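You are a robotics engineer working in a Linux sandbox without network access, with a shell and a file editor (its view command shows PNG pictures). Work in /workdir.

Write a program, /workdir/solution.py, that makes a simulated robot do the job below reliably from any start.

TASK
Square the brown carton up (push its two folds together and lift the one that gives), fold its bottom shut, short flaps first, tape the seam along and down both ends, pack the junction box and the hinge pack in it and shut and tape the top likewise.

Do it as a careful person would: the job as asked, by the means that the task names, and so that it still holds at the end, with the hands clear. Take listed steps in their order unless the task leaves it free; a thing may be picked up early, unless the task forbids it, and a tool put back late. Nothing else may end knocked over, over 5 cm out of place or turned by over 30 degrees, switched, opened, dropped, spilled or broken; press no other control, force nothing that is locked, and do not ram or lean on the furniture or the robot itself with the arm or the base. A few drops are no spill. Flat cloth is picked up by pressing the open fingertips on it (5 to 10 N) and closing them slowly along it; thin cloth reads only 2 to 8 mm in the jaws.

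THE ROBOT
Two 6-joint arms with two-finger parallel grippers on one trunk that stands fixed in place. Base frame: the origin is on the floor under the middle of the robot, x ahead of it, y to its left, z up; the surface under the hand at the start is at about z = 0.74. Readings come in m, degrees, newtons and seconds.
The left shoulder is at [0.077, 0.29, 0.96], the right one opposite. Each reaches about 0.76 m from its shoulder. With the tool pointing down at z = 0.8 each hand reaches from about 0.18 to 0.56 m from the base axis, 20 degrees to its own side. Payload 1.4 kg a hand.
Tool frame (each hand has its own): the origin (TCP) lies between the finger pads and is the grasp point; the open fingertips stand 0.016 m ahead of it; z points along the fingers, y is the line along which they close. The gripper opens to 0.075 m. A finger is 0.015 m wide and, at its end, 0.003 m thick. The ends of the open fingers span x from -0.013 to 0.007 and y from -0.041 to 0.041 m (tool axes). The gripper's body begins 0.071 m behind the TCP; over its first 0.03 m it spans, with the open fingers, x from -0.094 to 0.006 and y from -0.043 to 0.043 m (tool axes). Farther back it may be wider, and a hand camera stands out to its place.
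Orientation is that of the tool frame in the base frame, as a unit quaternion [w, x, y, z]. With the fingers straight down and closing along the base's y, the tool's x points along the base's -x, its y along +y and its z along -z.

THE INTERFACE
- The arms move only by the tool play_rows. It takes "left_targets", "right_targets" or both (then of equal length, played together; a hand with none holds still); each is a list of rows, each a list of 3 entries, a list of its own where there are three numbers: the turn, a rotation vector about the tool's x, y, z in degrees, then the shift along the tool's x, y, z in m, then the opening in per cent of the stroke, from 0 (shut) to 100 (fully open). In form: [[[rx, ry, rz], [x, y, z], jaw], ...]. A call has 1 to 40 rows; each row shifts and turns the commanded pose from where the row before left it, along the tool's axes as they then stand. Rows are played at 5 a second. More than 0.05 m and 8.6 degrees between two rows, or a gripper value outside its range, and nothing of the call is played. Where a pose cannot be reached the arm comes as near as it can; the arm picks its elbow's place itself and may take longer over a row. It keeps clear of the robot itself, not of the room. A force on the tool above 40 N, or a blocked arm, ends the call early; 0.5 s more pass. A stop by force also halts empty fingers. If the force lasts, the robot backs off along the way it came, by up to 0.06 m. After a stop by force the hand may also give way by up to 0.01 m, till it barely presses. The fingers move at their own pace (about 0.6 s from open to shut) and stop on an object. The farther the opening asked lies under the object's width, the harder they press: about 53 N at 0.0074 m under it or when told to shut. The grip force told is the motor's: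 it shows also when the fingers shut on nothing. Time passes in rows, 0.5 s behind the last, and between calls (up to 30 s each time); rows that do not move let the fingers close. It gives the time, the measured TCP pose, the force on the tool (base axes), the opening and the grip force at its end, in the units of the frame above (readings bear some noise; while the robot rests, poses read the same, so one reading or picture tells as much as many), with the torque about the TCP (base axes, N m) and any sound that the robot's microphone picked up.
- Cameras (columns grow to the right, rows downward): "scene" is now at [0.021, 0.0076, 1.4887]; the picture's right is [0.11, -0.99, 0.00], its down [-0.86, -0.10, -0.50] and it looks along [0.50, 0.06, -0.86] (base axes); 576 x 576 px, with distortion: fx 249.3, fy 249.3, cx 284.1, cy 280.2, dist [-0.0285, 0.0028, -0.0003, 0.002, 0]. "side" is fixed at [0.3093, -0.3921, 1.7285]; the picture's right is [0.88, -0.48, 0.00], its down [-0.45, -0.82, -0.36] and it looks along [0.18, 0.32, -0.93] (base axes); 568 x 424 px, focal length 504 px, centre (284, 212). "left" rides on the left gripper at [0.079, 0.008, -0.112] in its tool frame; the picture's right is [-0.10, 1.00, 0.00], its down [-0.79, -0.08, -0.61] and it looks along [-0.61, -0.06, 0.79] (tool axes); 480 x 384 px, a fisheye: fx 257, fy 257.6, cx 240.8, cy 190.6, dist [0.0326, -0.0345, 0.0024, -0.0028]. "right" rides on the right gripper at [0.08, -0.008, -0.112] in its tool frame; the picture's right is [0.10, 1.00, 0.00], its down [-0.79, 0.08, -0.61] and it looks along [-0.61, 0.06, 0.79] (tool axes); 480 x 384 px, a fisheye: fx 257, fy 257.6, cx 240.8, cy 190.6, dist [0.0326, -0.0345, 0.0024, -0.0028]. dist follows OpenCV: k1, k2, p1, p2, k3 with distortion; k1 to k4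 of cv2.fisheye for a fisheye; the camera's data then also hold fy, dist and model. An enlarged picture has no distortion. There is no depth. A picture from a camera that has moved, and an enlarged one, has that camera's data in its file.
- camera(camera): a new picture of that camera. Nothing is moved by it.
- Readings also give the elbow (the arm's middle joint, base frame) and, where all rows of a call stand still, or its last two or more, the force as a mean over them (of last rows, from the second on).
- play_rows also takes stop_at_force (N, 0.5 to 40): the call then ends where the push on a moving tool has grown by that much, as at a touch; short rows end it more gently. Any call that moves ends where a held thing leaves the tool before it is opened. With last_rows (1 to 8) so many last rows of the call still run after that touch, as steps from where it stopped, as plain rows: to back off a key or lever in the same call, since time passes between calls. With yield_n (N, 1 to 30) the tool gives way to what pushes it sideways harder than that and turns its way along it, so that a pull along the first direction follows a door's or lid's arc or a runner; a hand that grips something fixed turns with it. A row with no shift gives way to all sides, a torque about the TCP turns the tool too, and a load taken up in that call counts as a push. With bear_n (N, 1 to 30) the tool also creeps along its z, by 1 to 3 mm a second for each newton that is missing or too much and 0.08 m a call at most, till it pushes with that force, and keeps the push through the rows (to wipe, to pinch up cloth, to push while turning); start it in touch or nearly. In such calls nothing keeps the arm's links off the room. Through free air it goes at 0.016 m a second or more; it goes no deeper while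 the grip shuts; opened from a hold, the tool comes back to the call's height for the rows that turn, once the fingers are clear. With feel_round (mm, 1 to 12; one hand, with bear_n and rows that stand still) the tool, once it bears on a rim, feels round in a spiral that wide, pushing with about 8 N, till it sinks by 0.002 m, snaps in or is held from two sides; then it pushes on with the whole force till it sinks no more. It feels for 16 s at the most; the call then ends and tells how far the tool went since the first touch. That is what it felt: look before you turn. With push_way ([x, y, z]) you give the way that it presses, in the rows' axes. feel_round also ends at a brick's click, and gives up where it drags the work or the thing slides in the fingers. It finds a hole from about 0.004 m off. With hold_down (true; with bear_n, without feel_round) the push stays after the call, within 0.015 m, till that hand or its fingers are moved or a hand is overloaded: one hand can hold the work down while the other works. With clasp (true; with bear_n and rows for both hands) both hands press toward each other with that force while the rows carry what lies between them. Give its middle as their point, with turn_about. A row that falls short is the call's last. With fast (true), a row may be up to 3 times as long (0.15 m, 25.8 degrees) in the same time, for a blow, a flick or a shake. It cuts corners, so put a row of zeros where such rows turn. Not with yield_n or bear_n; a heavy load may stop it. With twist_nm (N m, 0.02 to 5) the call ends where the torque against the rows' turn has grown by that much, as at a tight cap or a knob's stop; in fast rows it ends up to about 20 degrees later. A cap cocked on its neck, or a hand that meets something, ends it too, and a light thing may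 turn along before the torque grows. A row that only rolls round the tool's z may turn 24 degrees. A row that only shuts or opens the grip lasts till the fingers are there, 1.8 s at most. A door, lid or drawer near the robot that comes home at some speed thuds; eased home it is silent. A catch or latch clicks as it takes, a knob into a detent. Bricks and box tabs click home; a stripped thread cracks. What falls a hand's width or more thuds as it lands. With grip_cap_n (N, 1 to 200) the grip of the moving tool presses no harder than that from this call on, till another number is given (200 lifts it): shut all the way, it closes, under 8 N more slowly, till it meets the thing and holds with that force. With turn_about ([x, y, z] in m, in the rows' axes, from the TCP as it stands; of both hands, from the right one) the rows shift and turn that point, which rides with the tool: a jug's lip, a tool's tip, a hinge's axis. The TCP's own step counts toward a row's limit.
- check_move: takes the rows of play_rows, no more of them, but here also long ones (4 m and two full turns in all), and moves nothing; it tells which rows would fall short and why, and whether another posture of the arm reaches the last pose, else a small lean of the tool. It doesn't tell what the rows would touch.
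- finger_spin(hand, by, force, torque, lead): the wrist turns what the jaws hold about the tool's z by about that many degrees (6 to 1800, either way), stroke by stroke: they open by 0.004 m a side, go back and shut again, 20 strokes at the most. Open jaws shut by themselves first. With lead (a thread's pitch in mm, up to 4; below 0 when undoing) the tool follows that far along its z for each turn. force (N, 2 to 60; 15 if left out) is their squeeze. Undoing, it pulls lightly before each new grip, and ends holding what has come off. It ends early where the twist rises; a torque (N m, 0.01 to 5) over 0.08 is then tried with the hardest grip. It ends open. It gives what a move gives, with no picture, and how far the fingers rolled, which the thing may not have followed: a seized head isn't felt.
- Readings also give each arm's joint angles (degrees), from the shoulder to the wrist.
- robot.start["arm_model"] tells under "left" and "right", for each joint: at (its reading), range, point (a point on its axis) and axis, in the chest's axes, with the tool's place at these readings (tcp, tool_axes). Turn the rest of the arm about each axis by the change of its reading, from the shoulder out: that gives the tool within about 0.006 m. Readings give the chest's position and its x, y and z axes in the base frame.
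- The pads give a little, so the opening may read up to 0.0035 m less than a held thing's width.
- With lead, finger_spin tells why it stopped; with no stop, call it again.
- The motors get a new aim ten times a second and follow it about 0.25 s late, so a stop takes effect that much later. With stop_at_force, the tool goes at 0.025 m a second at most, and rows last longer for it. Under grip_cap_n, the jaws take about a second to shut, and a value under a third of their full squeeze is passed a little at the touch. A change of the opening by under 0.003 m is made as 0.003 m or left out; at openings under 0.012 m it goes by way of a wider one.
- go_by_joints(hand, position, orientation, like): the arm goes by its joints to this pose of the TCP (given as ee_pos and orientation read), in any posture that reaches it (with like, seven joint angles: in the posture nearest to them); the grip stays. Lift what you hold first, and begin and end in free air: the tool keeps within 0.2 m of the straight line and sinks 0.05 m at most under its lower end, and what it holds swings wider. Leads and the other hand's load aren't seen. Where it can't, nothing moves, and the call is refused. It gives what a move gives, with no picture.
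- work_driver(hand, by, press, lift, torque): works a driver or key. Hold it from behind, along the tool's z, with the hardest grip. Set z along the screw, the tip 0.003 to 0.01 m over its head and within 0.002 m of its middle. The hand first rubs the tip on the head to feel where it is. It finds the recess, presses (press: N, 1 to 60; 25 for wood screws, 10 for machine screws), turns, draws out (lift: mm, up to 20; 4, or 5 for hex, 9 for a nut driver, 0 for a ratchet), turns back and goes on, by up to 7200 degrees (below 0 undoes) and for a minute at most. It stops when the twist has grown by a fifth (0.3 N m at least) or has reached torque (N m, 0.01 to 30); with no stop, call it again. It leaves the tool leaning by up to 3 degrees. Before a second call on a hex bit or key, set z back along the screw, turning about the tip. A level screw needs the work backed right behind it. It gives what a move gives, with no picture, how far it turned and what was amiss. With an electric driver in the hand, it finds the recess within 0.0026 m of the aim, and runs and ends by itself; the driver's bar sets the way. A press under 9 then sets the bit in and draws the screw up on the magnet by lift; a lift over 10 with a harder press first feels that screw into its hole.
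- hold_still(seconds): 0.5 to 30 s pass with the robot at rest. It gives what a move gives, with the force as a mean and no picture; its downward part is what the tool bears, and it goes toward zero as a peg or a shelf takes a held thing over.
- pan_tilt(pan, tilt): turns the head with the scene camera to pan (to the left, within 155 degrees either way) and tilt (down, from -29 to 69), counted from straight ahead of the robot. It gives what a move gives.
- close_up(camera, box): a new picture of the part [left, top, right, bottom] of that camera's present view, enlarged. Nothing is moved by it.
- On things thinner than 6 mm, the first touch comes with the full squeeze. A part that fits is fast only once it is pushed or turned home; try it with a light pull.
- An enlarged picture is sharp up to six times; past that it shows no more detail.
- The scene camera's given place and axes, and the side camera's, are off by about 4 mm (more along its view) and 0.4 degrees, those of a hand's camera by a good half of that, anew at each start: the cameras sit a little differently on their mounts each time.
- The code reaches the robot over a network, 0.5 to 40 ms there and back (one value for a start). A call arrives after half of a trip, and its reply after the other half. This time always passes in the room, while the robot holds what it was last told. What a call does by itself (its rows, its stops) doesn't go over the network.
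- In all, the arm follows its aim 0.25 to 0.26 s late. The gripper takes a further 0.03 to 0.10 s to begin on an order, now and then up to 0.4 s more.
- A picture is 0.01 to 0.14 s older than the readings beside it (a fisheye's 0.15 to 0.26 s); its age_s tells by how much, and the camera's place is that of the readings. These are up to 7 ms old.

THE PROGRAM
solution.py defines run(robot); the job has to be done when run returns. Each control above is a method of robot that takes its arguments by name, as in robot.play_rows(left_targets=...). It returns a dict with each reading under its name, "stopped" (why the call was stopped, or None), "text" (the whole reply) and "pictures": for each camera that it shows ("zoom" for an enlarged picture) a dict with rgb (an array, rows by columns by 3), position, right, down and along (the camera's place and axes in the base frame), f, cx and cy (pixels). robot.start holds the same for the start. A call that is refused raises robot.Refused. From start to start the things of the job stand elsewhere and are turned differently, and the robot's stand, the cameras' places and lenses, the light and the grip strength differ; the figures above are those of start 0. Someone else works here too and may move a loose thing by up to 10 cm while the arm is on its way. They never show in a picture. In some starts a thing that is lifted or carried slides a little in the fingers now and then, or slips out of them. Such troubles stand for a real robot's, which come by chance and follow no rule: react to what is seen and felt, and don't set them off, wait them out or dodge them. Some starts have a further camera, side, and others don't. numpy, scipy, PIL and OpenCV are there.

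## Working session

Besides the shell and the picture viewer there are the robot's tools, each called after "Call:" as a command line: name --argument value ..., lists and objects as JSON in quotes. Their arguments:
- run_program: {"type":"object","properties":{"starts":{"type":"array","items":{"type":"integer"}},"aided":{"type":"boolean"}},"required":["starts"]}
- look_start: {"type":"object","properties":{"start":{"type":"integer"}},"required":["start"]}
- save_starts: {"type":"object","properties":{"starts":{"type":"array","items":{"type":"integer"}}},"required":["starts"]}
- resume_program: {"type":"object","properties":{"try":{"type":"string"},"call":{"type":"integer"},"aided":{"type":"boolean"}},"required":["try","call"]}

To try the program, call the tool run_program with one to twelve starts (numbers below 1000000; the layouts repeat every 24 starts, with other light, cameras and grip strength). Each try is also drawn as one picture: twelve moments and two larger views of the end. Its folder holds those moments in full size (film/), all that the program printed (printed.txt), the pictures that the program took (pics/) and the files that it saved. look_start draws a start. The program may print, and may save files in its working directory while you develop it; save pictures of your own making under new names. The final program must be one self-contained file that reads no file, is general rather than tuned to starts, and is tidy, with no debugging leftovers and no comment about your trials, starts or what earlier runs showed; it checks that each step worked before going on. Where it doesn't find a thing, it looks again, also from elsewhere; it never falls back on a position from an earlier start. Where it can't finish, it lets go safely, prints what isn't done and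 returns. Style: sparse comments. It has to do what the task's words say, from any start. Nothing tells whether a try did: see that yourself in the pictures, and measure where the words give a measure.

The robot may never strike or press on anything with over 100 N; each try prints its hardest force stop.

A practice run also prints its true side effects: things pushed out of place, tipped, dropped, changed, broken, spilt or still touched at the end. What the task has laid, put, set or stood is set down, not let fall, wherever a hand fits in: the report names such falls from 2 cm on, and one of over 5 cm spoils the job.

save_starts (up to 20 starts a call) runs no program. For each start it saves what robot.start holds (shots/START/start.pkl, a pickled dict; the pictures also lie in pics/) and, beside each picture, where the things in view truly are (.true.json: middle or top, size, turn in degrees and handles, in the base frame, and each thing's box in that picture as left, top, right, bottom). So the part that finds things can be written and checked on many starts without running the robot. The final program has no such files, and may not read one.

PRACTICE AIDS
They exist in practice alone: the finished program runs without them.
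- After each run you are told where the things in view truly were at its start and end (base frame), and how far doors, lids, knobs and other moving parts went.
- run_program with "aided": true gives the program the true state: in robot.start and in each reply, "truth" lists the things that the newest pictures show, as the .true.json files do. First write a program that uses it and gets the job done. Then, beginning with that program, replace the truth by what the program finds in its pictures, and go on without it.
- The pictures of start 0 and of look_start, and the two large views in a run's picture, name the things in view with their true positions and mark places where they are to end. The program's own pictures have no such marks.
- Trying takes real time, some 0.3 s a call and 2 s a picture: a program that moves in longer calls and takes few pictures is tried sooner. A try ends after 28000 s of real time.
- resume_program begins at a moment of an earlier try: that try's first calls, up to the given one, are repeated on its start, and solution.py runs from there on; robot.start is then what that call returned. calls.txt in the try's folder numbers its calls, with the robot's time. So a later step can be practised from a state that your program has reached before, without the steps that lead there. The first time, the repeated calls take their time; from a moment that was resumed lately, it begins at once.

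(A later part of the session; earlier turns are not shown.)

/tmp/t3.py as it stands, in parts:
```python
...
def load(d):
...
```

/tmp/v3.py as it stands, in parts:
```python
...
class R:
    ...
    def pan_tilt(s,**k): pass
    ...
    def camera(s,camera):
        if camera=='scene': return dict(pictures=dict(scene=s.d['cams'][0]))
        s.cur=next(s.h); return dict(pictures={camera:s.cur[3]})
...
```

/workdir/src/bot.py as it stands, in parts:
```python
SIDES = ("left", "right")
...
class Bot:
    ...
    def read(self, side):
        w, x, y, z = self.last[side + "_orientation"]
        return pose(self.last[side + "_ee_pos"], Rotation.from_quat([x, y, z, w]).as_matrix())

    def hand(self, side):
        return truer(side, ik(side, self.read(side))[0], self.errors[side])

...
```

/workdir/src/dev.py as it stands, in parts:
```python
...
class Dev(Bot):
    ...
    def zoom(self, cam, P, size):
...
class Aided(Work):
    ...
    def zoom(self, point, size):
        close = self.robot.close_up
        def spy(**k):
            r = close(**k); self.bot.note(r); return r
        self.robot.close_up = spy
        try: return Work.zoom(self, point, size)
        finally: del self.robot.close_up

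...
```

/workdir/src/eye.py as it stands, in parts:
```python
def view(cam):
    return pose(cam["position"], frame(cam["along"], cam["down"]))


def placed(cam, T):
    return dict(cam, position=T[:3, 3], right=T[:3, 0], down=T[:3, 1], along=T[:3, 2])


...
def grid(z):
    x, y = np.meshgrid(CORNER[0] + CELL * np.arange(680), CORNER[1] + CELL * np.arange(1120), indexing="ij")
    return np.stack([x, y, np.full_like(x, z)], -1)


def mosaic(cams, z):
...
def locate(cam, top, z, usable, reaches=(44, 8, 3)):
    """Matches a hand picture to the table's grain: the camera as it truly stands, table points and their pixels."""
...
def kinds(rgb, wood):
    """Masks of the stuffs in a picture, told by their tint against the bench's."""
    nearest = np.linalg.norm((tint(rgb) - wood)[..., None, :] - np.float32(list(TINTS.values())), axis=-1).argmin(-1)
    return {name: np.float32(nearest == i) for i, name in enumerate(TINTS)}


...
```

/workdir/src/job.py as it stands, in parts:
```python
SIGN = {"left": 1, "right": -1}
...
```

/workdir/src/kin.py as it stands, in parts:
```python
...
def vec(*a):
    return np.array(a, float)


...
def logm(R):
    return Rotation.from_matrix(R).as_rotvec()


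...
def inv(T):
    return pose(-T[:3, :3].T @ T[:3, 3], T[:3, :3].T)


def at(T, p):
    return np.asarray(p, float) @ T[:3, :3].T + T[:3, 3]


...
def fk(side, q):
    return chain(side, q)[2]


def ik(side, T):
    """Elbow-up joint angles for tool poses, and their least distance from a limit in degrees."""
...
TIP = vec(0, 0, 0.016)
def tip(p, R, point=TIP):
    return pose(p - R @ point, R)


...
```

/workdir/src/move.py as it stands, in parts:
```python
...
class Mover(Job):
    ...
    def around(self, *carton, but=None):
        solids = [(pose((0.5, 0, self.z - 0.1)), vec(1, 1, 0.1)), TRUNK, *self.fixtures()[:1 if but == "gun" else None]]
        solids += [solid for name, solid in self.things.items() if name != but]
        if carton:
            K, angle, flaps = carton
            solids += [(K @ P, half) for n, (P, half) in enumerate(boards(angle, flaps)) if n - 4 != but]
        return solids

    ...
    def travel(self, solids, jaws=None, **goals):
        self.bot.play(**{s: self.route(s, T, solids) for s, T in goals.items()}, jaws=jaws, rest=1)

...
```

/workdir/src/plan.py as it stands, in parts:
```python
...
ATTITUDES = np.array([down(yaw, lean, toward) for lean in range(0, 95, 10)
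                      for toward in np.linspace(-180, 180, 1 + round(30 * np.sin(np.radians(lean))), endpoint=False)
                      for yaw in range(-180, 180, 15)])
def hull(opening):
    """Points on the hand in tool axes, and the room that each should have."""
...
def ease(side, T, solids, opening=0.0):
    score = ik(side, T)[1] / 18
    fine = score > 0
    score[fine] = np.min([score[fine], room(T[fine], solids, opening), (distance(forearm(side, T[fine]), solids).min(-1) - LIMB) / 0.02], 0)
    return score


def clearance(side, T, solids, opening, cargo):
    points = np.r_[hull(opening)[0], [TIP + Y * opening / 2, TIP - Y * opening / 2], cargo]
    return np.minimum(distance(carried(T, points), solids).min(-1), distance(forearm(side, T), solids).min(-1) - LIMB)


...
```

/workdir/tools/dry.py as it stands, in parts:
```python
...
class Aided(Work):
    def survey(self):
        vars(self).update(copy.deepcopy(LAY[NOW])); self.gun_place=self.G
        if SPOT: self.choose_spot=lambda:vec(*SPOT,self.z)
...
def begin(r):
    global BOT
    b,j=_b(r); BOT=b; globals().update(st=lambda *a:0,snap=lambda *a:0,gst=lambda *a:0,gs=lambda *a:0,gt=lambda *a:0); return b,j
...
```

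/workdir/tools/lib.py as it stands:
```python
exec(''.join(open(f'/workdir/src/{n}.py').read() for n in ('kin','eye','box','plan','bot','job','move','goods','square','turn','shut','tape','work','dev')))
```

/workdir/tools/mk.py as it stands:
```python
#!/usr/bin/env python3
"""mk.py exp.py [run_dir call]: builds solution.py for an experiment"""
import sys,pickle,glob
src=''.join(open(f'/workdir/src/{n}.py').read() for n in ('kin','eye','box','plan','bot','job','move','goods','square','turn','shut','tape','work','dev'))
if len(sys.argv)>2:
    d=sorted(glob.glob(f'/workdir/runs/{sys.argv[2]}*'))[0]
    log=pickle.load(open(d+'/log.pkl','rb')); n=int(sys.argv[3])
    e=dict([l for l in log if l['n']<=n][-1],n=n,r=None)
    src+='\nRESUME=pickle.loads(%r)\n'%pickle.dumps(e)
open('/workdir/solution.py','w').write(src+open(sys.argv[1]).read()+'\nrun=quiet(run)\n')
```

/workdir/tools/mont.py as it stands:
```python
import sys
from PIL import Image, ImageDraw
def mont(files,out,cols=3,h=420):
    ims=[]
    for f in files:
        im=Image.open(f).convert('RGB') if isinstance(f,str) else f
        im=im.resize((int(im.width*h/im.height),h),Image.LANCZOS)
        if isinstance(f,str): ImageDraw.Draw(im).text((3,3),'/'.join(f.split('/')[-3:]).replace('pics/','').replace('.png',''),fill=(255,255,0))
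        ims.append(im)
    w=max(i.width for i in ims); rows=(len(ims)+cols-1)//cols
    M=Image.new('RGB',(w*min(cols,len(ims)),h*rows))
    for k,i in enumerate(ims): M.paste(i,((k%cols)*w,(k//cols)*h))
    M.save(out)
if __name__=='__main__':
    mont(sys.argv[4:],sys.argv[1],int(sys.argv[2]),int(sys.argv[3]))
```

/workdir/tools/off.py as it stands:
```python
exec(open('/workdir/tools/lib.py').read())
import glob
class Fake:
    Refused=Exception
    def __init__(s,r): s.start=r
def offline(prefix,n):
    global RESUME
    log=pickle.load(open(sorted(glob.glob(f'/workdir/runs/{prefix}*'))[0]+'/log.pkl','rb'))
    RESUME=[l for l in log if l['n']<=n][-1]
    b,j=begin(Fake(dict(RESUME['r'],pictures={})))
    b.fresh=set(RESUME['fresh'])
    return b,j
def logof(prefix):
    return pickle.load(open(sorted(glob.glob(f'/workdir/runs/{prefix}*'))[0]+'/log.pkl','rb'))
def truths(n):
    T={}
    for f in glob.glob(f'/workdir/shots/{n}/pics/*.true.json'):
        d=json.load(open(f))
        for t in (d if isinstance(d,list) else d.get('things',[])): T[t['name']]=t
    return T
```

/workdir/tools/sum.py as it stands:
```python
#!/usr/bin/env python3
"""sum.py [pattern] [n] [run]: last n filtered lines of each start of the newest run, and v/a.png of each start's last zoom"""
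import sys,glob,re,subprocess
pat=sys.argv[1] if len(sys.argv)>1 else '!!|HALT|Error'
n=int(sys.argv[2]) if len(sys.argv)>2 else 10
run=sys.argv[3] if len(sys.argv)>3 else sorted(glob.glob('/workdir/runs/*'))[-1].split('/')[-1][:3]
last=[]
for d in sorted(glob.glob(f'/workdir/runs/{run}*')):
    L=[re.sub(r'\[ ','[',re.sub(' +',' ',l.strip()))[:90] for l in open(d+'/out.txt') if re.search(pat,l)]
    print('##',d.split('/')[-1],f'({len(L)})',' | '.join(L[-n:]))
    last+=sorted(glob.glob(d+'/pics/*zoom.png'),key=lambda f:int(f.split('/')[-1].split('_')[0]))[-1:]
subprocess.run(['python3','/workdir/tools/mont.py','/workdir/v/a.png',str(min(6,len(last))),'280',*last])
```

Call:
run_program --starts '[1,3,6,16,18]' --aided true

```text
start 1: the program ran to its end; ended at 216 s after 125 calls; force stops 0; side effects: none; picture: runs/103_start1/film.png
truly, at the start (base frame, m): brown carton middle [0.587, -0.179, 0.743], turned -9.0 degrees; junction box middle [0.5, 0.09, 0.762], turned 120.0 degrees; brown carton inside top [0.581, -0.218, 0.815], turned -9.0 degrees; hinge pack middle [0.625, 0.17, 0.758], turned -166.0 degrees; brown carton left bottom flap middle [0.545, -0.25, 0.749], turned to 0.0 degrees (shut 90.0, open 0.0); brown carton left wall middle [0.557, -0.174, 0.749], turned to 2.0 degrees (shut 90.0, open 0.0); brown carton front bottom flap middle [0.574, -0.259, 0.743], turned to 0.0 degrees (shut 90.0, open 0.0); brown carton left top flap middle [0.57, -0.098, 0.749], turned to 0.0 degrees (shut 90.0, open 0.0); brown carton front top flap middle [0.6, -0.099, 0.743], turned to 0.0 degrees (shut 90.0, open 0.0); brown carton back bottom flap middle [0.712, -0.282, 0.752], turned to 0.0 degrees (shut 90.0, open 0.0); brown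 carton back wall middle [0.725, -0.202, 0.752], turned to 178.0 degrees (shut 90.0, open 0.0); brown carton back top flap middle [0.738, -0.121, 0.752], turned to 0.0 degrees (shut 90.0, open 0.0)
truly, at the end (base frame, m): brown carton middle [0.593, -0.024, 0.743], turned -73.0 degrees; junction box middle [0.503, 0.345, 0.762], turned -173.0 degrees; brown carton inside top [0.555, -0.036, 0.815], turned -73.0 degrees; hinge pack middle [0.615, 0.231, 0.758], turned 172.0 degrees; brown carton right bottom flap middle [0.547, -0.143, 0.815], turned to -0.0 degrees (shut 90.0, open 0.0); brown carton left bottom flap middle [0.489, 0.052, 0.815], turned to 1.1 degrees (shut 90.0, open 0.0); brown carton back bottom flap middle [0.515, -0.045, 0.895], turned to -12.7 degrees (shut 90.0, open 0.0); brown carton left wall middle [0.563, 0.074, 0.815], turned to 90.7 degrees (shut 90.0, open 0.0); brown carton right wall middle [0.621, -0.121, 0.815], turned to 90.7 degrees (shut 90.0, open 0.0); brown carton back wall middle [0.592, -0.023, 0.887], turned to 89.3 degrees (shut 90.0, open 0.0); brown carton left top flap middle [0.637, 0.097, 0.815], turned to -1.1 degrees (shut 90.0, open 0.0); brown carton right top flap middle [0.695, -0.098, 0.815], turned to 1.1 degrees (shut 90.0, open 0.0); brown carton front bottom flap middle [0.515, -0.047, 0.743], turned to 0.4 degrees (shut 90.0, open 0.0); brown carton back top flap middle [0.67, 0.001, 0.887], turned to -1.0 degrees (shut 90.0, open 0.0); red tape gun middle [0.729, -0.438, 0.77], turned 8.0 degrees
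truly, parts that move: brown carton left bottom flap turns from 90 (shut) to 0 (open) degrees: 0 at the start, 0 to 1.3 on the way, 1.1 at the end; brown carton left wall turns from 90 (shut) to 0 (open) degrees: 2 at the start, 2 to 135 on the way, 90.7 at the end; brown carton front bottom flap turns from 90 (shut) to 0 (open) degrees: 0 at the start, 0 to 0.4 on the way, 0.4 at the end; brown carton left top flap turns from 90 (shut) to 0 (open) degrees: 0 at the start, -1.9 to 0.4 on the way, -1.1 at the end; brown carton front top flap turns from 90 (shut) to 0 (open) degrees: 0 at the start, 0 to 3 on the way, 1.1 at the end; brown carton back bottom flap turns from 90 (shut) to 0 (open) degrees: 0 at the start, -29.7 to 0.5 on the way, -12.7 at the end; brown carton back wall turns from 90 (shut) to 0 (open) degrees: 178 at the start, 45 to 178 on the way, 89.3 at the end; brown carton back top flap turns from 90 (shut) to 0 (open) degrees: 0 at the start, -2 to 0 on the way, -1 at the end

start 3: the program ran to its end; ended at 403 s after 260 calls; force stops 0; side effects: carton back is still touched; picture: runs/103_start3/film.png
truly, at the start (base frame, m): brown carton middle [0.521, -0.123, 0.734], turned -80.0 degrees; junction box middle [0.492, 0.115, 0.754], turned 33.0 degrees; brown carton inside top [0.482, -0.13, 0.806], turned -80.0 degrees; hinge pack middle [0.594, 0.157, 0.75], turned -89.0 degrees; brown carton back bottom flap middle [0.466, -0.275, 0.743], turned to 0.0 degrees (shut 90.0, open 0.0); red tape gun middle [0.563, -0.5, 0.762], turned -12.0 degrees; brown carton back wall middle [0.546, -0.261, 0.743], turned to 178.0 degrees (shut 90.0, open 0.0)
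truly, at the end (base frame, m): brown carton middle [0.488, -0.072, 0.734], turned -81.0 degrees; junction box middle [0.516, 0.285, 0.754], turned -2.0 degrees; brown carton inside top [0.449, -0.078, 0.806], turned -81.0 degrees; hinge pack middle [0.596, 0.18, 0.75], turned -12.0 degrees; brown carton back bottom flap middle [0.429, -0.223, 0.743], turned to 0.0 degrees (shut 90.0, open 0.0); brown carton back wall middle [0.509, -0.21, 0.743], turned to 178.0 degrees (shut 90.0, open 0.0); brown carton back top flap middle [0.59, -0.198, 0.743], turned to 0.5 degrees (shut 90.0, open 0.0); brown carton front top flap middle [0.569, -0.06, 0.734], turned to 0.1 degrees (shut 90.0, open 0.0); brown carton left wall middle [0.484, -0.042, 0.741], turned to 2.0 degrees (shut 90.0, open 0.0); brown carton left top flap middle [0.56, -0.031, 0.741], turned to 0.0 degrees (shut 90.0, open 0.0); brown carton front bottom flap middle [0.408, -0.084, 0.734], turned to 0.0 degrees (shut 90.0, open 0.0); brown carton left bottom flap middle [0.407, -0.054, 0.741], turned to 0.4 degrees (shut 90.0, open 0.0); leaflet middle [0.827, -0.089, 0.865], turned -104.0 degrees; red tape gun middle [0.563, -0.5, 0.762], turned -12.0 degrees
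truly, parts that move: brown carton back bottom flap turns from 90 (shut) to 0 (open) degrees: 0 at the start, 0 to 0 on the way, 0 at the end; brown carton back wall turns from 90 (shut) to 0 (open) degrees: 178 at the start, 178 to 178 on the way, 178 at the end; brown carton front bottom flap turns from 90 (shut) to 0 (open) degrees: 0 at the start, 0 to 0 on the way, 0 at the end; brown carton left bottom flap turns from 90 (shut) to 0 (open) degrees: 0 at the start, 0 to 0.4 on the way, 0.4 at the end; brown carton back top flap turns from 90 (shut) to 0 (open) degrees: 0 at the start, 0 to 0.6 on the way, 0.5 at the end; brown carton left wall turns from 90 (shut) to 0 (open) degrees: 2 at the start, 2 to 2 on the way, 2 at the end; brown carton front top flap turns from 90 (shut) to 0 (open) degrees: 0 at the start, 0 to 0.1 on the way, 0.1 at the end; brown carton left top flap turns from 90 (shut) to 0 (open) degrees: 0 at the start, 0 to 0 on the way, 0 at the end

start 6: the program ran to its end; ended at 279 s after 158 calls; force stops 0; side effects: none; picture: runs/103_start6/film.png
truly, at the start (base frame, m): brown carton middle [0.535, -0.228, 0.746], turned -124.0 degrees; junction box middle [0.564, -0.003, 0.765], turned -119.0 degrees; brown carton inside top [0.502, -0.206, 0.818], turned -124.0 degrees; hinge pack middle [0.673, -0.049, 0.761], turned -93.0 degrees; brown carton back bottom flap middle [0.389, -0.299, 0.755], turned to 0.0 degrees (shut 90.0, open 0.0); brown carton right bottom flap middle [0.376, -0.326, 0.749], turned to -0.0 degrees (shut 90.0, open 0.0); brown carton back wall middle [0.457, -0.344, 0.755], turned to 178.0 degrees (shut 90.0, open 0.0); brown carton front bottom flap middle [0.467, -0.183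, 0.746], turned to 0.0 degrees (shut 90.0, open 0.0); brown carton left bottom flap middle [0.487, -0.16, 0.752], turned to 0.0 degrees (shut 90.0, open 0.0); brown carton left wall middle [0.551, -0.202, 0.752], turned to 2.0 degrees (shut 90.0, open 0.0); brown carton back top flap middle [0.525, -0.389, 0.755], turned to 0.0 degrees (shut 90.0, open 0.0); brown carton front top flap middle [0.602, -0.272, 0.746], turned to 0.0 degrees (shut 90.0, open 0.0); brown carton left top flap middle [0.616, -0.245, 0.752], turned to 0.0 degrees (shut 90.0, open 0.0)
truly, at the end (base frame, m): brown carton middle [0.515, -0.07, 0.746], turned -86.0 degrees; junction box middle [0.531, 0.255, 0.765], turned -6.0 degrees; brown carton inside top [0.475, -0.073, 0.818], turned -86.0 degrees; hinge pack middle [0.619, 0.147, 0.761], turned -16.0 degrees; brown carton right bottom flap middle [0.444, -0.176, 0.818], turned to -0.2 degrees (shut 90.0, open 0.0); brown carton right wall middle [0.521, -0.171, 0.818], turned to 90.6 degrees (shut 90.0, open 0.0); brown carton back bottom flap middle [0.435, -0.074, 0.9], turned to -16.8 degrees (shut 90.0, open 0.0); brown carton left bottom flap middle [0.431, 0.027, 0.818], turned to 0.5 degrees (shut 90.0, open 0.0); brown carton back wall middle [0.515, -0.069, 0.89], turned to 89.4 degrees (shut 90.0, open 0.0); brown carton right top flap middle [0.598, -0.165, 0.818], turned to 1.0 degrees (shut 90.0, open 0.0); brown carton left wall middle [0.508, 0.032, 0.818], turned to 90.6 degrees (shut 90.0, open 0.0); brown carton back top flap middle [0.596, -0.063, 0.891], turned to -1.1 degrees (shut 90.0, open 0.0); brown carton left top flap middle [0.585, 0.037, 0.818], turned to -0.1 degrees (shut 90.0, open 0.0); brown carton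 front bottom flap middle [0.433, -0.075, 0.747], turned to 1.3 degrees (shut 90.0, open 0.0); red tape gun middle [0.457, -0.625, 0.773], turned -14.0 degrees; brown carton front top flap middle [0.596, -0.065, 0.747], turned to 1.1 degrees (shut 90.0, open 0.0)
truly, parts that move: brown carton back bottom flap turns from 90 (shut) to 0 (open) degrees: 0 at the start, -38.5 to 0.5 on the way, -16.8 at the end; brown carton right bottom flap turns from 90 (shut) to 0 (open) degrees: -0 at the start, -0.2 to -0 on the way, -0.2 at the end; brown carton back wall turns from 90 (shut) to 0 (open) degrees: 178 at the start, 45 to 178 on the way, 89.4 at the end; brown carton front bottom flap turns from 90 (shut) to 0 (open) degrees: 0 at the start, 0 to 1.3 on the way, 1.3 at the end; brown carton left bottom flap turns from 90 (shut) to 0 (open) degrees: 0 at the start, 0 to 1.4 on the way, 0.5 at the end; brown carton left wall turns from 90 (shut) to 0 (open) degrees: 2 at the start, 2 to 135 on the way, 90.6 at the end; brown carton back top flap turns from 90 (shut) to 0 (open) degrees: 0 at the start, -1.4 to 0.6 on the way, -1.1 at the end; brown carton front top flap turns from 90 (shut) to 0 (open) degrees: 0 at the start, 0 to 3.4 on the way, 1.1 at the end

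start 16: the program ran to its end; ended at 468 s after 243 calls; force stops 0; side effects: none; picture: runs/103_start16/film.png
truly, at the start (base frame, m): brown carton middle [0.519, -0.291, 0.742], turned -68.0 degrees; junction box middle [0.544, -0.055, 0.762], turned 119.0 degrees; brown carton inside top [0.482, -0.306, 0.814], turned -68.0 degrees; hinge pack middle [0.698, -0.039, 0.758], turned 114.0 degrees; brown carton left bottom flap middle [0.436, -0.292, 0.749], turned to 0.0 degrees (shut 90.0, open 0.0); brown carton front bottom flap middle [0.444, -0.322, 0.742], turned to 0.0 degrees (shut 90.0, open 0.0); brown carton left wall middle [0.508, -0.263, 0.749], turned to 2.0 degrees (shut 90.0, open 0.0); brown carton back bottom flap middle [0.496, -0.451, 0.751], turned to 0.0 degrees (shut 90.0, open 0.0); brown carton left top flap middle [0.58, -0.234, 0.749], turned to 0.0 degrees (shut 90.0, open 0.0); brown carton back wall middle [0.571, -0.421, 0.751], turned to 178.0 degrees (shut 90.0, open 0.0); brown carton front top flap middle [0.595, -0.261, 0.742], turned to 0.0 degrees (shut 90.0, open 0.0)
truly, at the end (base frame, m): brown carton middle [0.509, -0.087, 0.742], turned -74.0 degrees; junction box middle [0.576, 0.212, 0.762], turned 169.0 degrees; brown carton inside top [0.47, -0.098, 0.814], turned -74.0 degrees; hinge pack middle [0.6, 0.103, 0.758], turned 161.0 degrees; brown carton right bottom flap middle [0.461, -0.205, 0.814], turned to -0.1 degrees (shut 90.0, open 0.0); brown carton back bottom flap middle [0.431, -0.106, 0.898], turned to -18.9 degrees (shut 90.0, open 0.0); brown carton right wall middle [0.536, -0.183, 0.814], turned to 91.1 degrees (shut 90.0, open 0.0); brown carton back wall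 middle [0.508, -0.084, 0.886], turned to 88.9 degrees (shut 90.0, open 0.0); brown carton right top flap middle [0.61, -0.162, 0.814], turned to 1.1 degrees (shut 90.0, open 0.0); brown carton left bottom flap middle [0.406, -0.009, 0.814], turned to 0.6 degrees (shut 90.0, open 0.0); brown carton back top flap middle [0.586, -0.062, 0.887], turned to -1.1 degrees (shut 90.0, open 0.0); brown carton left wall middle [0.48, 0.013, 0.814], turned to 91.1 degrees (shut 90.0, open 0.0); brown carton left top flap middle [0.555, 0.034, 0.814], turned to -1.1 degrees (shut 90.0, open 0.0); brown carton front bottom flap middle [0.43, -0.109, 0.743], turned to 0.1 degrees (shut 90.0, open 0.0); brown carton front top flap middle [0.587, -0.065, 0.743], turned to 1.1 degrees (shut 90.0, open 0.0); red tape gun middle [0.53, -0.618, 0.77], turned 2.0 degrees
truly, parts that move: brown carton left bottom flap turns from 90 (shut) to 0 (open) degrees: 0 at the start, 0 to 1.5 on the way, 0.6 at the end; brown carton front bottom flap turns from 90 (shut) to 0 (open) degrees: 0 at the start, -0.8 to 0.3 on the way, 0.1 at the end; brown carton left wall turns from 90 (shut) to 0 (open) degrees: 2 at the start, 2 to 135 on the way, 91.1 at the end; brown carton back bottom flap turns from 90 (shut) to 0 (open) degrees: 0 at the start, -40.1 to 0.6 on the way, -18.9 at the end; brown carton left top flap turns from 90 (shut) to 0 (open) degrees: 0 at the start, -3.3 to 0.4 on the way, -1.1 at the end; brown carton back wall turns from 90 (shut) to 0 (open) degrees: 178 at the start, 45 to 178 on the way, 88.9 at the end; brown carton front top flap turns from 90 (shut) to 0 (open) degrees: 0 at the start, 0 to 3.8 on the way, 1.1 at the end; brown carton back top flap turns from 90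 (shut) to 0 (open) degrees: 0 at the start, -3.2 to 0.6 on the way, -1.1 at the end

start 18: the program ran to its end; ended at 224 s after 129 calls; force stops 0; side effects: none; picture: runs/103_start18/film.png
truly, at the start (base frame, m): brown carton middle [0.348, -0.097, 0.742], turned -71.0 degrees; junction box middle [0.33, 0.09, 0.761], turned 3.0 degrees; brown carton inside top [0.311, -0.11, 0.814], turned -71.0 degrees; hinge pack middle [0.479, 0.093, 0.757], turned 113.0 degrees; brown carton back wall middle [0.393, -0.23, 0.751], turned to 178.0 degrees (shut 90.0, open 0.0); brown carton back top flap middle [0.47, -0.203, 0.751], turned to 0.0 degrees (shut 90.0, open 0.0); brown carton back bottom flap middle [0.316, -0.256, 0.751], turned to 0.0 degrees (shut 90.0, open 0.0); brown carton left wall middle [0.338, -0.069, 0.748], turned to 2.0 degrees (shut 90.0, open 0.0); brown carton front top flap middle [0.425, -0.071, 0.742], turned to 0.0 degrees (shut 90.0, open 0.0); brown carton front bottom flap middle [0.271, -0.124, 0.742], turned to 0.0 degrees (shut 90.0, open 0.0); brown carton left top flap middle [0.412, -0.044, 0.748], turned to 0.0 degrees (shut 90.0, open 0.0); brown carton left bottom flap middle [0.265, -0.094, 0.748], turned to 0.0 degrees (shut 90.0, open 0.0); leaflet middle [0.656, -0.202, 0.873], turned -95.0 degrees; red tape gun middle [0.315, -0.486, 0.769], turned 1.0 degrees
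truly, at the end (base frame, m): brown carton middle [0.442, -0.035, 0.742], turned -81.0 degrees; junction box middle [0.509, 0.312, 0.761], turned 1.0 degrees; brown carton inside top [0.403, -0.041, 0.814], turned -81.0 degrees; hinge pack middle [0.561, 0.147, 0.757], turned 163.0 degrees; brown carton left bottom flap middle [0.35, 0.053, 0.814], turned to 1.0 degrees (shut 90.0, open 0.0); brown carton left wall middle [0.426, 0.066, 0.814], turned to 90.6 degrees (shut 90.0, open 0.0); brown carton right bottom flap middle [0.382, -0.147, 0.814], turned to -0.0 degrees (shut 90.0, open 0.0); brown carton right wall middle [0.458, -0.135, 0.814], turned to 90.6 degrees (shut 90.0, open 0.0); brown carton back bottom flap middle [0.364, -0.046, 0.898], turned to -20.7 degrees (shut 90.0, open 0.0); brown carton left top flap middle [0.502, 0.079, 0.814], turned to -1.1 degrees (shut 90.0, open 0.0); brown carton back wall middle [0.442, -0.033, 0.886], turned to 89.4 degrees (shut 90.0, open 0.0); brown carton right top flap middle [0.535, -0.122, 0.814], turned to 1.1 degrees (shut 90.0, open 0.0); red tape gun middle [0.315, -0.486, 0.769], turned 1.0 degrees; brown carton back top flap middle [0.522, -0.021, 0.886], turned to -1.0 degrees (shut 90.0, open 0.0); leaflet middle [0.706, -0.19, 0.873], turned -87.0 degrees; brown carton front bottom flap middle [0.362, -0.048, 0.742], turned to 0.0 degrees (shut 90.0, open 0.0)
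truly, parts that move: brown carton back wall turns from 90 (shut) to 0 (open) degrees: 178 at the start, 45 to 178 on the way, 89.4 at the end; brown carton back top flap turns from 90 (shut) to 0 (open) degrees: 0 at the start, -2.6 to 0.5 on the way, -1 at the end; brown carton back bottom flap turns from 90 (shut) to 0 (open) degrees: 0 at the start, -41.3 to 0 on the way, -20.7 at the end; brown carton left wall turns from 90 (shut) to 0 (open) degrees: 2 at the start, 2 to 135 on the way, 90.6 at the end; brown carton front top flap turns from 90 (shut) to 0 (open) degrees: 0 at the start, 0 to 3.2 on the way, 1.1 at the end; brown carton front bottom flap turns from 90 (shut) to 0 (open) degrees: 0 at the start, -1.7 to 0.1 on the way, 0 at the end; brown carton left top flap turns from 90 (shut) to 0 (open) degrees: 0 at the start, -2.6 to 0 on the way, -1.1 at the end; brown carton left bottom flap turns from 90 (shut) to 0 (open) degrees: 0 at the start, 0 to 2.7 on the way, 1 at the end
```

```bash
cd /workdir && python3 tools/sum.py '!!|HALT|Error|pinch|resync' 8; grep -h -A5 "^draw" runs/103_start3/out.txt runs/103_start16/out.txt | head -20
```

```text
## 103_start1 (3) 100 pinch K598,-63,817 ypr-68,0,-3 a2 f0,0,-27,0,2,2,-2,-2 R56,-108,-31 F-7,-3,-2 o3 | [119] resync R: p [0.36 -0.321 1.027] dp [0 -1 -3] F [0 1 -2] op 49.3 | [123] resync R: p [0.36 -0.319 1.028] dp [0 1 -2] F [1 0 -2] op 49.3
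## 103_start16 (5) !! again hinge pack 2.2906739711761475 | 191 pinch K545,-157,814 ypr-72,0,0 a2 f0,0,-40,0,1,0,-1,-1 R57,-98,-23 F-4,-1,-3 o2 | 218 pinch K534,-144,817 ypr-75,0,-4 a2 f0,0,-40,0,4,0,-3,-3 R56,-84,-34 F0,0,-3 o3 | [237] resync R: p [0.359 -0.321 1.028] dp [-1 -1 -2] F [0 0 -2] op 49.3 | [241] resync R: p [0.359 -0.32 1.03 ] dp [-1 0 0] F [0 0 -1] op 49.3
## 103_start18 (3) 104 pinch K428,-100,816 ypr-77,0,-3 a2 f0,0,-24,0,3,0,-3,-3 R51,-85,-31 F-4,-1,-6 o30 | [123] resync R: p [0.359 -0.318 1.031] dp [-1 2 1] F [0 1 0] op 49.6 | [127] resync R: p [0.358 -0.32 1.03 ] dp [-2 0 0] F [0 0 -2] op 49.6
## 103_start3 (18) 204 pinch R46,-38,5 F-1,1,-3 o0 | !! recover the flap is not in the hand | 224 pinch R45,-38,5 F0,1,-3 o0 | !! recover the flap is not in the hand | 244 pinch R44,-38,7 F0,1,-3 o0 | !! recover the flap is not in the hand | if self.n > globals().get("CAP", 1300): raise RuntimeError("cap") | RuntimeError: cap
## 103_start6 (3) 133 pinch K502,-127,818 ypr-80,0,0 a2 f0,0,-38,0,1,0,-1,-1 R53,-94,-25 F-4,0,-1 o2 | [152] resync R: p [0.359 -0.319 1.028] dp [-1 1 -2] F [0 0 -1] op 49.9 | [156] resync R: p [0.359 -0.319 1.03 ] dp [-1 1 0] F [-1 0 -2] op 49.9
draw left 0.7 [0.     0.0225 0.016 ] [ 0.48 -0.13 -0.87]
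59 hinge pack 594,157,750 -89.0 0 pad -7,0,15 F 2,-1,5 
60 hinge pack 577,165,750 -80.0 0 pad -12,-1,16 F 4,-2,2 
61 hinge pack 559,172,750 -80.0 0 pad -15,0,16 F 4,-1,2 
62 hinge pack 542,179,750 -78.0 0 pad -19,0,16 F 4,-1,3 
63 hinge pack 525,183,750 -79.0 0 pad -25,2,16 F 4,0,3 
--
draw left 0.63 [ 0.     -0.0163  0.016 ] [ 0.68 -0.36 -0.64]
59 hinge pack 699,-40,758 114.0 0 pad -26,6,11 F -2,0,6 
60 hinge pack 697,-39,758 114.0 0 pad -46,16,6 F 6,-3,1 
61 hinge pack 697,-39,758 114.0 0 pad -66,29,6 F 6,-3,2 
62 hinge pack 697,-39,758 114.0 0 pad -87,39,6 F 5,-3,2 
63 hinge pack 697,-39,758 114.0 0 pad -106,50,5 F 5,-2,2 
--
draw left 0.63 [ 0.     -0.0163  0.016 ] [ 0.68 -0.36 -0.64]
68 hinge pack 698,-39,758 114.0 0 pad -28,6,11 F -1,-1,6 
69 hinge pack 697,-39,758 114.0 0 pad -50,17,6 F 6,-3,2 
70 hinge pack 697,-39,758 114.0 0 pad -69,29,6 F 5,-4,2 
71 hinge pack 697,-39,758 114.0 0 pad -89,41,5 F 5,-3,1 
72 hinge pack 697,-39,758 114.0 0 pad -109,52,5 F 5,-2,1 
```

```bash
cd /workdir && grep -m1 -A8 " table" runs/103_start3/out.txt | cut -c1-100; echo; grep -A30 "^slide" runs/103_start18/out.txt | grep -v hook | cut -c1-110 | head -18; echo; grep -A5 "^draw" runs/103_start16/out.txt | grep -A1 draw | grep -v "^--" | cut -c1-70 | tail -10; grep -A7 "191 pinch" runs/103_start16/out.txt | cut -c1-100; python3 - <<'E'
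import pickle
L=pickle.load(open('/workdir/runs/103_start18/log.pkl','rb')); last=None
for e in L:
    t=e['truth'].get('leaflet')
    if t and t['centre']!=last: print(e['n'],t['centre'],t['yaw'],t['tilt'],end=' | '); last=t['centre']
print(L[-1]['job']['foot'][:3,3])
E
```

```text
95 table 44 -3.9 K499,-141,806 ypr-82,0,0 a2 L10,17,-62 F-2,2,16 o0 R55,-102,-48 F-1,1,2 o75
96 table 44 -8.6 L10,17,-62 F-3,2,15 o0 R55,-102,-53 F-1,0,3 o75
97 table 44 -12.9 L10,17,-62 F-3,2,15 o0 R55,-102,-57 F0,1,2 o75
99 hook -113 1.1 R51,-87,-53 F-2,0,2 o75
100 hook -104 6.8 R50,-79,-46 F-2,0,2 o75
101 hook -94 12.9 R49,-70,-39 F-2,-1,3 o75
102 hook -85 19.2 R47,-62,-32 F-3,0,3 o75
103 rubbed R46,-49,-7 F1,0,-2 o75
104 pinch R45,-41,2 F0,0,-3 o0

slide 9 {'left': ([-0.14, -0.03], 9), 'right': ([0.05, 0.09], 9)}
[76] see [ 0.404 -0.127] -74 err [8 3 0] [0 0 0] a 2/2 f [0 0 0 0]/[0 0 0 0]
[77] see [ 0.404 -0.127] -74 err [8 3 0] [0 0 0] a 2/2 f [0 0 0 0]/[0 0 0 0]
slide 8 {'left': ([-0.14, -0.09], 8), 'right': ([0.0, 0.09], 8)}
[82] see [ 0.414 -0.122] -77 err [7 3 0] [0 0 0] a 2/2 f [0 0 0 0]/[0 0 0 0]
[83] see [ 0.414 -0.122] -77 err [8 2 0] [0 0 0] a 2/2 f [0 0 0 0]/[0 0 0 0]
slide 7 {'left': ([-0.14, -0.09], 7), 'right': ([0.0, 0.09], 7)}
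[88] see [ 0.42 -0.101] -78 err [7 2 0] [0 0 0] a 2/2 f [0 0 0 0]/[0 0 0 0]
[89] see [ 0.42 -0.101] -78 err [7 3 0] [0 0 0] a 2/2 f [0 0 0 0]/[0 0 0 0]
slide 7 {'left': ([-0.14, -0.09], 7), 'right': ([0.0, 0.09], 7)}
[94] see [ 0.421 -0.098] -80 err [7 3 0] [0 0 0] a 2/2 f [0 0 0 0]/[0 0 0 0]
97 table 29 -0.8 K413,-101,814 ypr-80,0,0 a2 L10,25,-63 F-1,0,17 o0 R55,-89,-57 F-3,0,9 o75
103 rubbed K417,-101,816 ypr-79,0,-3 a2 f0,0,-16,0,3,0,-2,-2 R51,-69,-29 F-4,0,-7 o75
104 pinch K428,-100,816 ypr-77,0,-3 a2 f0,0,-24,0,3,0,-3,-3 R51,-85,-31 F-4,-1,-6 o30
108 lifted K467,-72,836 ypr-80,1,-13 a55 f0,0,-32,2,2,0,-1,-1 R19,-94,82 F1,-2,-3 o2
109 lowered K459,-95,837 ypr-84,-1,-13 a23 f0,0,-35,2,3,0,-1,-1 R44,-92,23 F0,-1,3 o3
111 free K452,-103,814 ypr-82,0,0 a17 f0,0,-21,1,1,0,-1,-1
[113] see [ 0.46 -0.101] -81 err [7 3 0] [0 0 0] a 17/17 f [0 0 0 0]/[ 1 0 -1 -1]

draw left 0.63 [ 0.     -0.0163  0.016 ] [ 0.67 -0.36 -0.64]
119 hinge pack 691,-36,758 114.0 0 pad -29,8,11 F -2,1,7 
draw left 0.63 [ 0.     -0.0163  0.016 ] [ 0.67 -0.36 -0.64]
128 hinge pack 690,-35,758 114.0 0 pad -30,7,11 F 0,0,5 
draw left 0.63 [ 0.     -0.0163  0.016 ] [ 0.67 -0.36 -0.64]
138 hinge pack 690,-35,758 114.0 0 pad -30,8,11 F -2,0,6 
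draw left 0.63 [ 0.     -0.0163  0.016 ] [ 0.67 -0.36 -0.64]
147 hinge pack 687,-34,758 115.0 0 pad -30,7,11 F 0,-1,6 
draw right 0.64 [ 0.     -0.0194  0.016 ] [ 0.59  0.25 -0.77]
156 hinge pack 687,-33,758 114.0 0 pad -3,2,11 F -4,-3,7 
191 pinch K545,-157,814 ypr-72,0,0 a2 f0,0,-40,0,1,0,-1,-1 R57,-98,-23 F-4,-1,-3 o2
195 lifted K581,-141,868 ypr-78,-5,-17 a42 f0,0,-16,2,1,0,-1,-1 R38,-110,41 F1,-2,-5 o2
196 lowered K577,-161,859 ypr-81,-4,-20 a7 f0,0,-19,1,2,0,-1,-1 R54,-109,-34 F0,-1,3 o2
198 free K557,-172,815 ypr-80,0,0 a9
[200] see [ 0.556 -0.174] -81 err [-1 -2 -2] [ 0 0 -1] a 10/9 f [0 0 0 0]/[ 1 0 -1 -1]
[201] see [ 0.556 -0.174] -81 err [-1 -2 -2] [ 0 0 -1] a 10/9 f [ 1 0 -1 -1]/[ 1 0 -1 -1]
[202] see [ 0.556 -0.174] -81 err [-1 -2 -2] [ 0 0 -1] a 10/9 f [ 1 0 -1 -1]/[ 1 0 -1 -1]
slide 5 {'left': ([-0.14, -0.03], 5), 'right': ([0.05, 0.09], 5)}
1 [0.656, -0.202, 0.873] -95.0 0 | 79 [0.659, -0.203, 0.873] -95.0 0 | 85 [0.66, -0.203, 0.873] -94.0 0 | 104 [0.671, -0.2, 0.873] -93.0 0 | 105 [0.706, -0.19, 0.873] -87.0 0 | [ 0.57       -0.188125    0.74016492]
```

```bash
cd /workdir && grep -h "^calib" runs/09[3-9]*/out.txt runs/103*/out.txt | sed 's/^calib \[[^]]*\] //; s/array//g; s/  */ /g; s/z 0.[0-9]* //' | cut -c1-100 | sort -u | tail -14; cat > exp/e58.py <<'E'

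def run(robot):
    b,j=begin(robot)
    j.survey()
    cams=[j.scene]+[j.zoom(vec(0.52,y,j.z),0.55) for y in (0.2,-0.48,-0.14)]
    top=mosaic(cams[1:],j.z); bare=cv2.medianBlur(np.uint8(kinds(top,j.wood)["wood"]*(top.sum(-1)>0)*(at(inv(j.bench),grid(j.z))[...,0]>0)),9)>0
    rng=np.random.default_rng(1); out=[]
    for k in range(30):
        goals={}
        for s in SIDES:
            while True:
                T=tip(vec(rng.uniform(0.36,0.62),SIGN[s]*rng.uniform(0.17,0.42)-0.05,rng.uniform(0.8,0.92)),ATTITUDES[rng.integers(len(ATTITUDES))])
                V=T@j.eyes[s][0]; p=V[:3,3]+V[:3,2]*(j.z-V[2,3])/V[2,2]
                if ease(s,T[None],j.around(*j.carton),0.075)[0]>0.5 and clearance(s,T,j.around(*j.carton),0.075,b.cargo[s])>0.03 and V[2,2]<-0.5 and V[2,3]>j.z+0.12 and at(inv(j.bench),p)[0]>0.05 and (SIGN[s]*(at(T,hull(0.075)[0])[:,1]+0.05)).min()>0.06: break
            goals[s]=T
        j.travel(j.around(*j.carton),**goals)
        for s in SIDES:
            cam=dict(robot.camera(camera=s)["pictures"][s].items()); q,mount=ik(s,b.read(s))[0],inv(b.read(s))@view(cam)
            f=locate(placed(cam,b.hand(s)@j.eyes[s][0]),top,j.z,bare,(30,8,3))
            if f:
                cam.pop("rgb"); out.append((s,q,mount,cam,f[1],f[2],view(f[0])@inv(j.eyes[s][0]),b.hand(s),b.drag[s].copy()))
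    pickle.dump((out,b.errors,j.scene,j.z),open("cal.pkl","wb"))
    robot.pan_tilt(pan=120,tilt=0)
E
python3 tools/mk.py exp/e58.py
```

```text
[1 1] [([ 0.7, 0. , -0.5, 3.2, 1.3, 0.1]), ([ 0.3, -0.1, -0.3, 1.4, 1.7, 1.8])]
[1 1] [([-0.5, 0.1, -0.5, -0.2, -2.4, 4.1]), ([-0.4, 0.1, 0.1, 1.2, 0.8, -0.7])]
[1 1] [([-0.6, 0.2, -0.7, -0.1, -2.4, 4. ]), ([-0.5, 0. , 0.1, 1.2, 0.9, -0.7])]
[1. 1.] [([ 1. , 0. , -0.5, 0.2, 0.6, -2. ]), ([-0.5, -0.1, -0.1, -2.6, -2.4, -0. ])]
[1.3 3.2] [([ 0.4, 0.1, -0.6, 1.8, -0.2, 3.5]), ([-0.1, -1.3, -8.6, 20. , -2.1, -1.3])]
[1.4 1. ] [([ 0.2, 0.3, -0.6, 3.7, -2. , 2.6]), ([ 0.5, 0.1, -0.1, -1.8, 1. , -0.6])]
[1.6 1. ] [([ 0.9, 0.1, -0.5, -1.9, 1.8, -3.8]), ([-0.3, -0. , 0. , 0.8, -0.1, -1.4])]
```

Call:
run_program --starts '[3]' --aided true

```text
start 3: the program ran to its end; ended at 220 s after 133 calls; force stops 0; side effects: none; picture: runs/104_start3/film.png
truly, at the start (base frame, m): brown carton middle [0.521, -0.123, 0.734], turned -80.0 degrees; junction box middle [0.492, 0.115, 0.754], turned 33.0 degrees; brown carton inside top [0.482, -0.13, 0.806], turned -80.0 degrees; hinge pack middle [0.594, 0.157, 0.75], turned -89.0 degrees; brown carton back bottom flap middle [0.466, -0.275, 0.743], turned to 0.0 degrees (shut 90.0, open 0.0); red tape gun middle [0.563, -0.5, 0.762], turned -12.0 degrees; brown carton back wall middle [0.546, -0.261, 0.743], turned to 178.0 degrees (shut 90.0, open 0.0)
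truly, at the end (base frame, m): brown carton middle [0.521, -0.123, 0.734], turned -80.0 degrees; junction box middle [0.492, 0.115, 0.754], turned 33.0 degrees; brown carton inside top [0.482, -0.13, 0.806], turned -80.0 degrees; hinge pack middle [0.594, 0.157, 0.75], turned -89.0 degrees; brown carton back bottom flap middle [0.466, -0.275, 0.743], turned to 0.0 degrees (shut 90.0, open 0.0); brown carton back wall middle [0.546, -0.261, 0.743], turned to 178.0 degrees (shut 90.0, open 0.0); brown carton back top flap middle [0.626, -0.246, 0.743], turned to 0.0 degrees (shut 90.0, open 0.0); brown carton front bottom flap middle [0.441, -0.137, 0.734], turned to 0.0 degrees (shut 90.0, open 0.0); red tape gun middle [0.563, -0.5, 0.762], turned -12.0 degrees; brown carton left bottom flap middle [0.44, -0.107, 0.741], turned to 0.0 degrees (shut 90.0, open 0.0); brown carton left wall middle [0.516, -0.093, 0.741], turned to 2.0 degrees (shut 90.0, open 0.0); brown carton front top flap middle [0.601, -0.109, 0.734], turned to 0.0 degrees (shut 90.0, open 0.0); brown carton left top flap middle [0.592, -0.08, 0.741], turned to 0.0 degrees (shut 90.0, open 0.0); leaflet middle [0.827, -0.089, 0.865], turned -104.0 degrees
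truly, parts that move: brown carton back bottom flap turns from 90 (shut) to 0 (open) degrees: 0 at the start, 0 to 0 on the way, 0 at the end; brown carton back wall turns from 90 (shut) to 0 (open) degrees: 178 at the start, 178 to 178 on the way, 178 at the end; brown carton front bottom flap turns from 90 (shut) to 0 (open) degrees: 0 at the start, 0 to 0 on the way, 0 at the end; brown carton left bottom flap turns from 90 (shut) to 0 (open) degrees: 0 at the start, 0 to 0 on the way, 0 at the end; brown carton back top flap turns from 90 (shut) to 0 (open) degrees: 0 at the start, 0 to 0 on the way, 0 at the end; brown carton left wall turns from 90 (shut) to 0 (open) degrees: 2 at the start, 2 to 2 on the way, 2 at the end; brown carton front top flap turns from 90 (shut) to 0 (open) degrees: 0 at the start, 0 to 0 on the way, 0 at the end; brown carton left top flap turns from 90 (shut) to 0 (open) degrees: 0 at the start, 0 to 0 on the way, 0 at the end
```

```bash
cd /workdir && tail -3 runs/104_start3/out.txt | cut -c1-200; python3 - <<'E'
exec(open('/workdir/tools/off.py').read())
out,err,scene,z=pickle.load(open('/workdir/runs/104_start3/cal.pkl','rb'))
I=lambda v:",".join(str(int(round(x))) for x in np.ravel(v))
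for s in SIDES:
    D=np.array([np.r_[(at(T,TIP)-at(H,TIP))*1000,np.degrees(logm(T[:3,:3]@H[:3,:3].T))] for k,q,m,c,P,px,T,H,d in out if k==s]); print(s,len(D),np.sqrt((D**2).mean(0)).round(1))
for k,q,m,c,P,px,T,H,d in sorted(out,key=lambda o:o[1][3]):
    if k=='right': print(I(np.degrees(q)),len(P),'|',I((at(T,TIP)-at(H,TIP))*1000),'|',I(np.degrees(ik(k,T)[0]-q)),'|',I((T[:3,3]-fk(k,q)[:3,3])*1000))
E
```

```text
calib [250, 155, 284, 142, 196, 77, 220, 73, 258, 69, 105, 72, 80, 48, 86, 53, 199, 70] [1.4 3.2] z 0.7378 [array([ 0.5, -0. , -0.7,  2.1, -0.1,  3.7]), array([-0. , -1.4, -8.8, 20.2, -2. , -1.3])]
<junction box 1.48> 
left 30 [1.8 1.9 1.7 0.5 0.4 0.5]
right 30 [4.5 7.  3.1 0.3 0.5 0.3]
0,33,32,-34,13,-94 101 | -5,8,10 | 0,4,-7,14,-2,-1 | 3,8,-40
-32,-7,56,-15,-21,84 141 | -12,11,4 | 4,7,-4,7,2,1 | 9,22,-35
13,-5,58,1,19,-35 54 | -14,1,6 | -2,8,-6,9,-3,-3 | -6,-4,-21
-40,16,48,11,-57,69 60 | -8,23,6 | 5,4,-3,2,-1,8 | 14,21,-2
10,-4,39,18,18,-97 116 | -4,1,-1 | -1,8,-6,8,-3,-2 | 3,0,-32
20,-3,44,19,3,-99 74 | -5,0,0 | -3,8,-6,9,-3,-4 | 0,-7,-28
2,4,39,25,40,-91 285 | -3,3,-1 | 0,8,-8,10,-2,-2 | 8,4,-23
-31,24,23,25,-3,61 117 | -2,10,4 | 3,5,-7,12,-1,1 | -6,30,-7
16,35,17,25,31,-103 52 | -2,0,3 | -1,5,-7,13,-3,-3 | -8,-7,-15
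-18,11,21,25,-16,32 158 | 3,0,-1 | 2,7,-7,10,-1,0 | -4,19,-19
11,21,13,26,0,-32 92 | 1,-1,-1 | -1,6,-8,12,-2,-2 | -13,-5,-19
-33,9,30,27,-13,-30 183 | 1,7,0 | 4,6,-6,9,-1,2 | 4,31,-13
-2,45,-23,34,22,-95 221 | 4,3,-3 | 0,4,-6,14,-2,-1 | -20,10,-27
16,19,16,36,5,-103 83 | -1,0,0 | -2,6,-8,12,-2,-3 | -10,-7,-18
13,45,-13,38,19,42 45 | 2,1,0 | -1,4,-8,14,-2,-2 | -28,-7,-8
-43,25,28,42,-46,87 156 | 1,18,3 | 5,4,-5,6,-3,5 | 19,25,6
13,25,10,43,52,-1 185 | 3,3,-1 | -1,6,-9,12,-3,-3 | -1,-3,-5
-3,23,19,43,11,-32 84 | -3,6,2 | 1,6,-8,13,-2,0 | -12,11,1
-21,26,9,45,2,26 63 | -2,1,1 | 1,5,-7,13,-2,0 | -15,20,0
7,-3,28,46,3,-38 102 | 1,3,-1 | 0,8,-7,9,-2,-2 | -5,3,-12
-7,29,1,46,-7,39 144 | 0,0,-1 | 1,5,-7,12,-2,-1 | -21,11,-4
4,17,16,51,-7,-40 83 | -1,0,0 | 0,7,-8,12,-2,-2 | -11,1,1
12,49,-15,53,9,-106 39 | -1,2,-5 | -1,4,-7,13,-2,-2 | -27,-4,-10
-5,37,-23,56,1,-93 164 | 1,-2,-3 | 0,4,-6,13,-2,-1 | -26,11,-19
-4,49,-33,59,22,26 155 | 2,-3,0 | 0,4,-7,14,-2,-2 | -34,7,-4
-49,44,-5,66,-31,5 55 | 5,11,-2 | 4,4,-6,10,-3,3 | 14,31,18
4,53,-24,66,28,-81 69 | 0,3,-2 | 0,4,-7,13,-2,-1 | -24,2,0
-17,43,-20,67,5,59 175 | -1,-3,0 | 0,4,-7,13,-2,-1 | -26,17,7
-23,51,-16,68,-18,94 62 | -1,5,0 | 1,3,-6,12,-2,0 | -17,20,13
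0,62,-39,70,29,64 43 | 2,1,-2 | 0,3,-5,13,-2,-1 | -37,4,7
```

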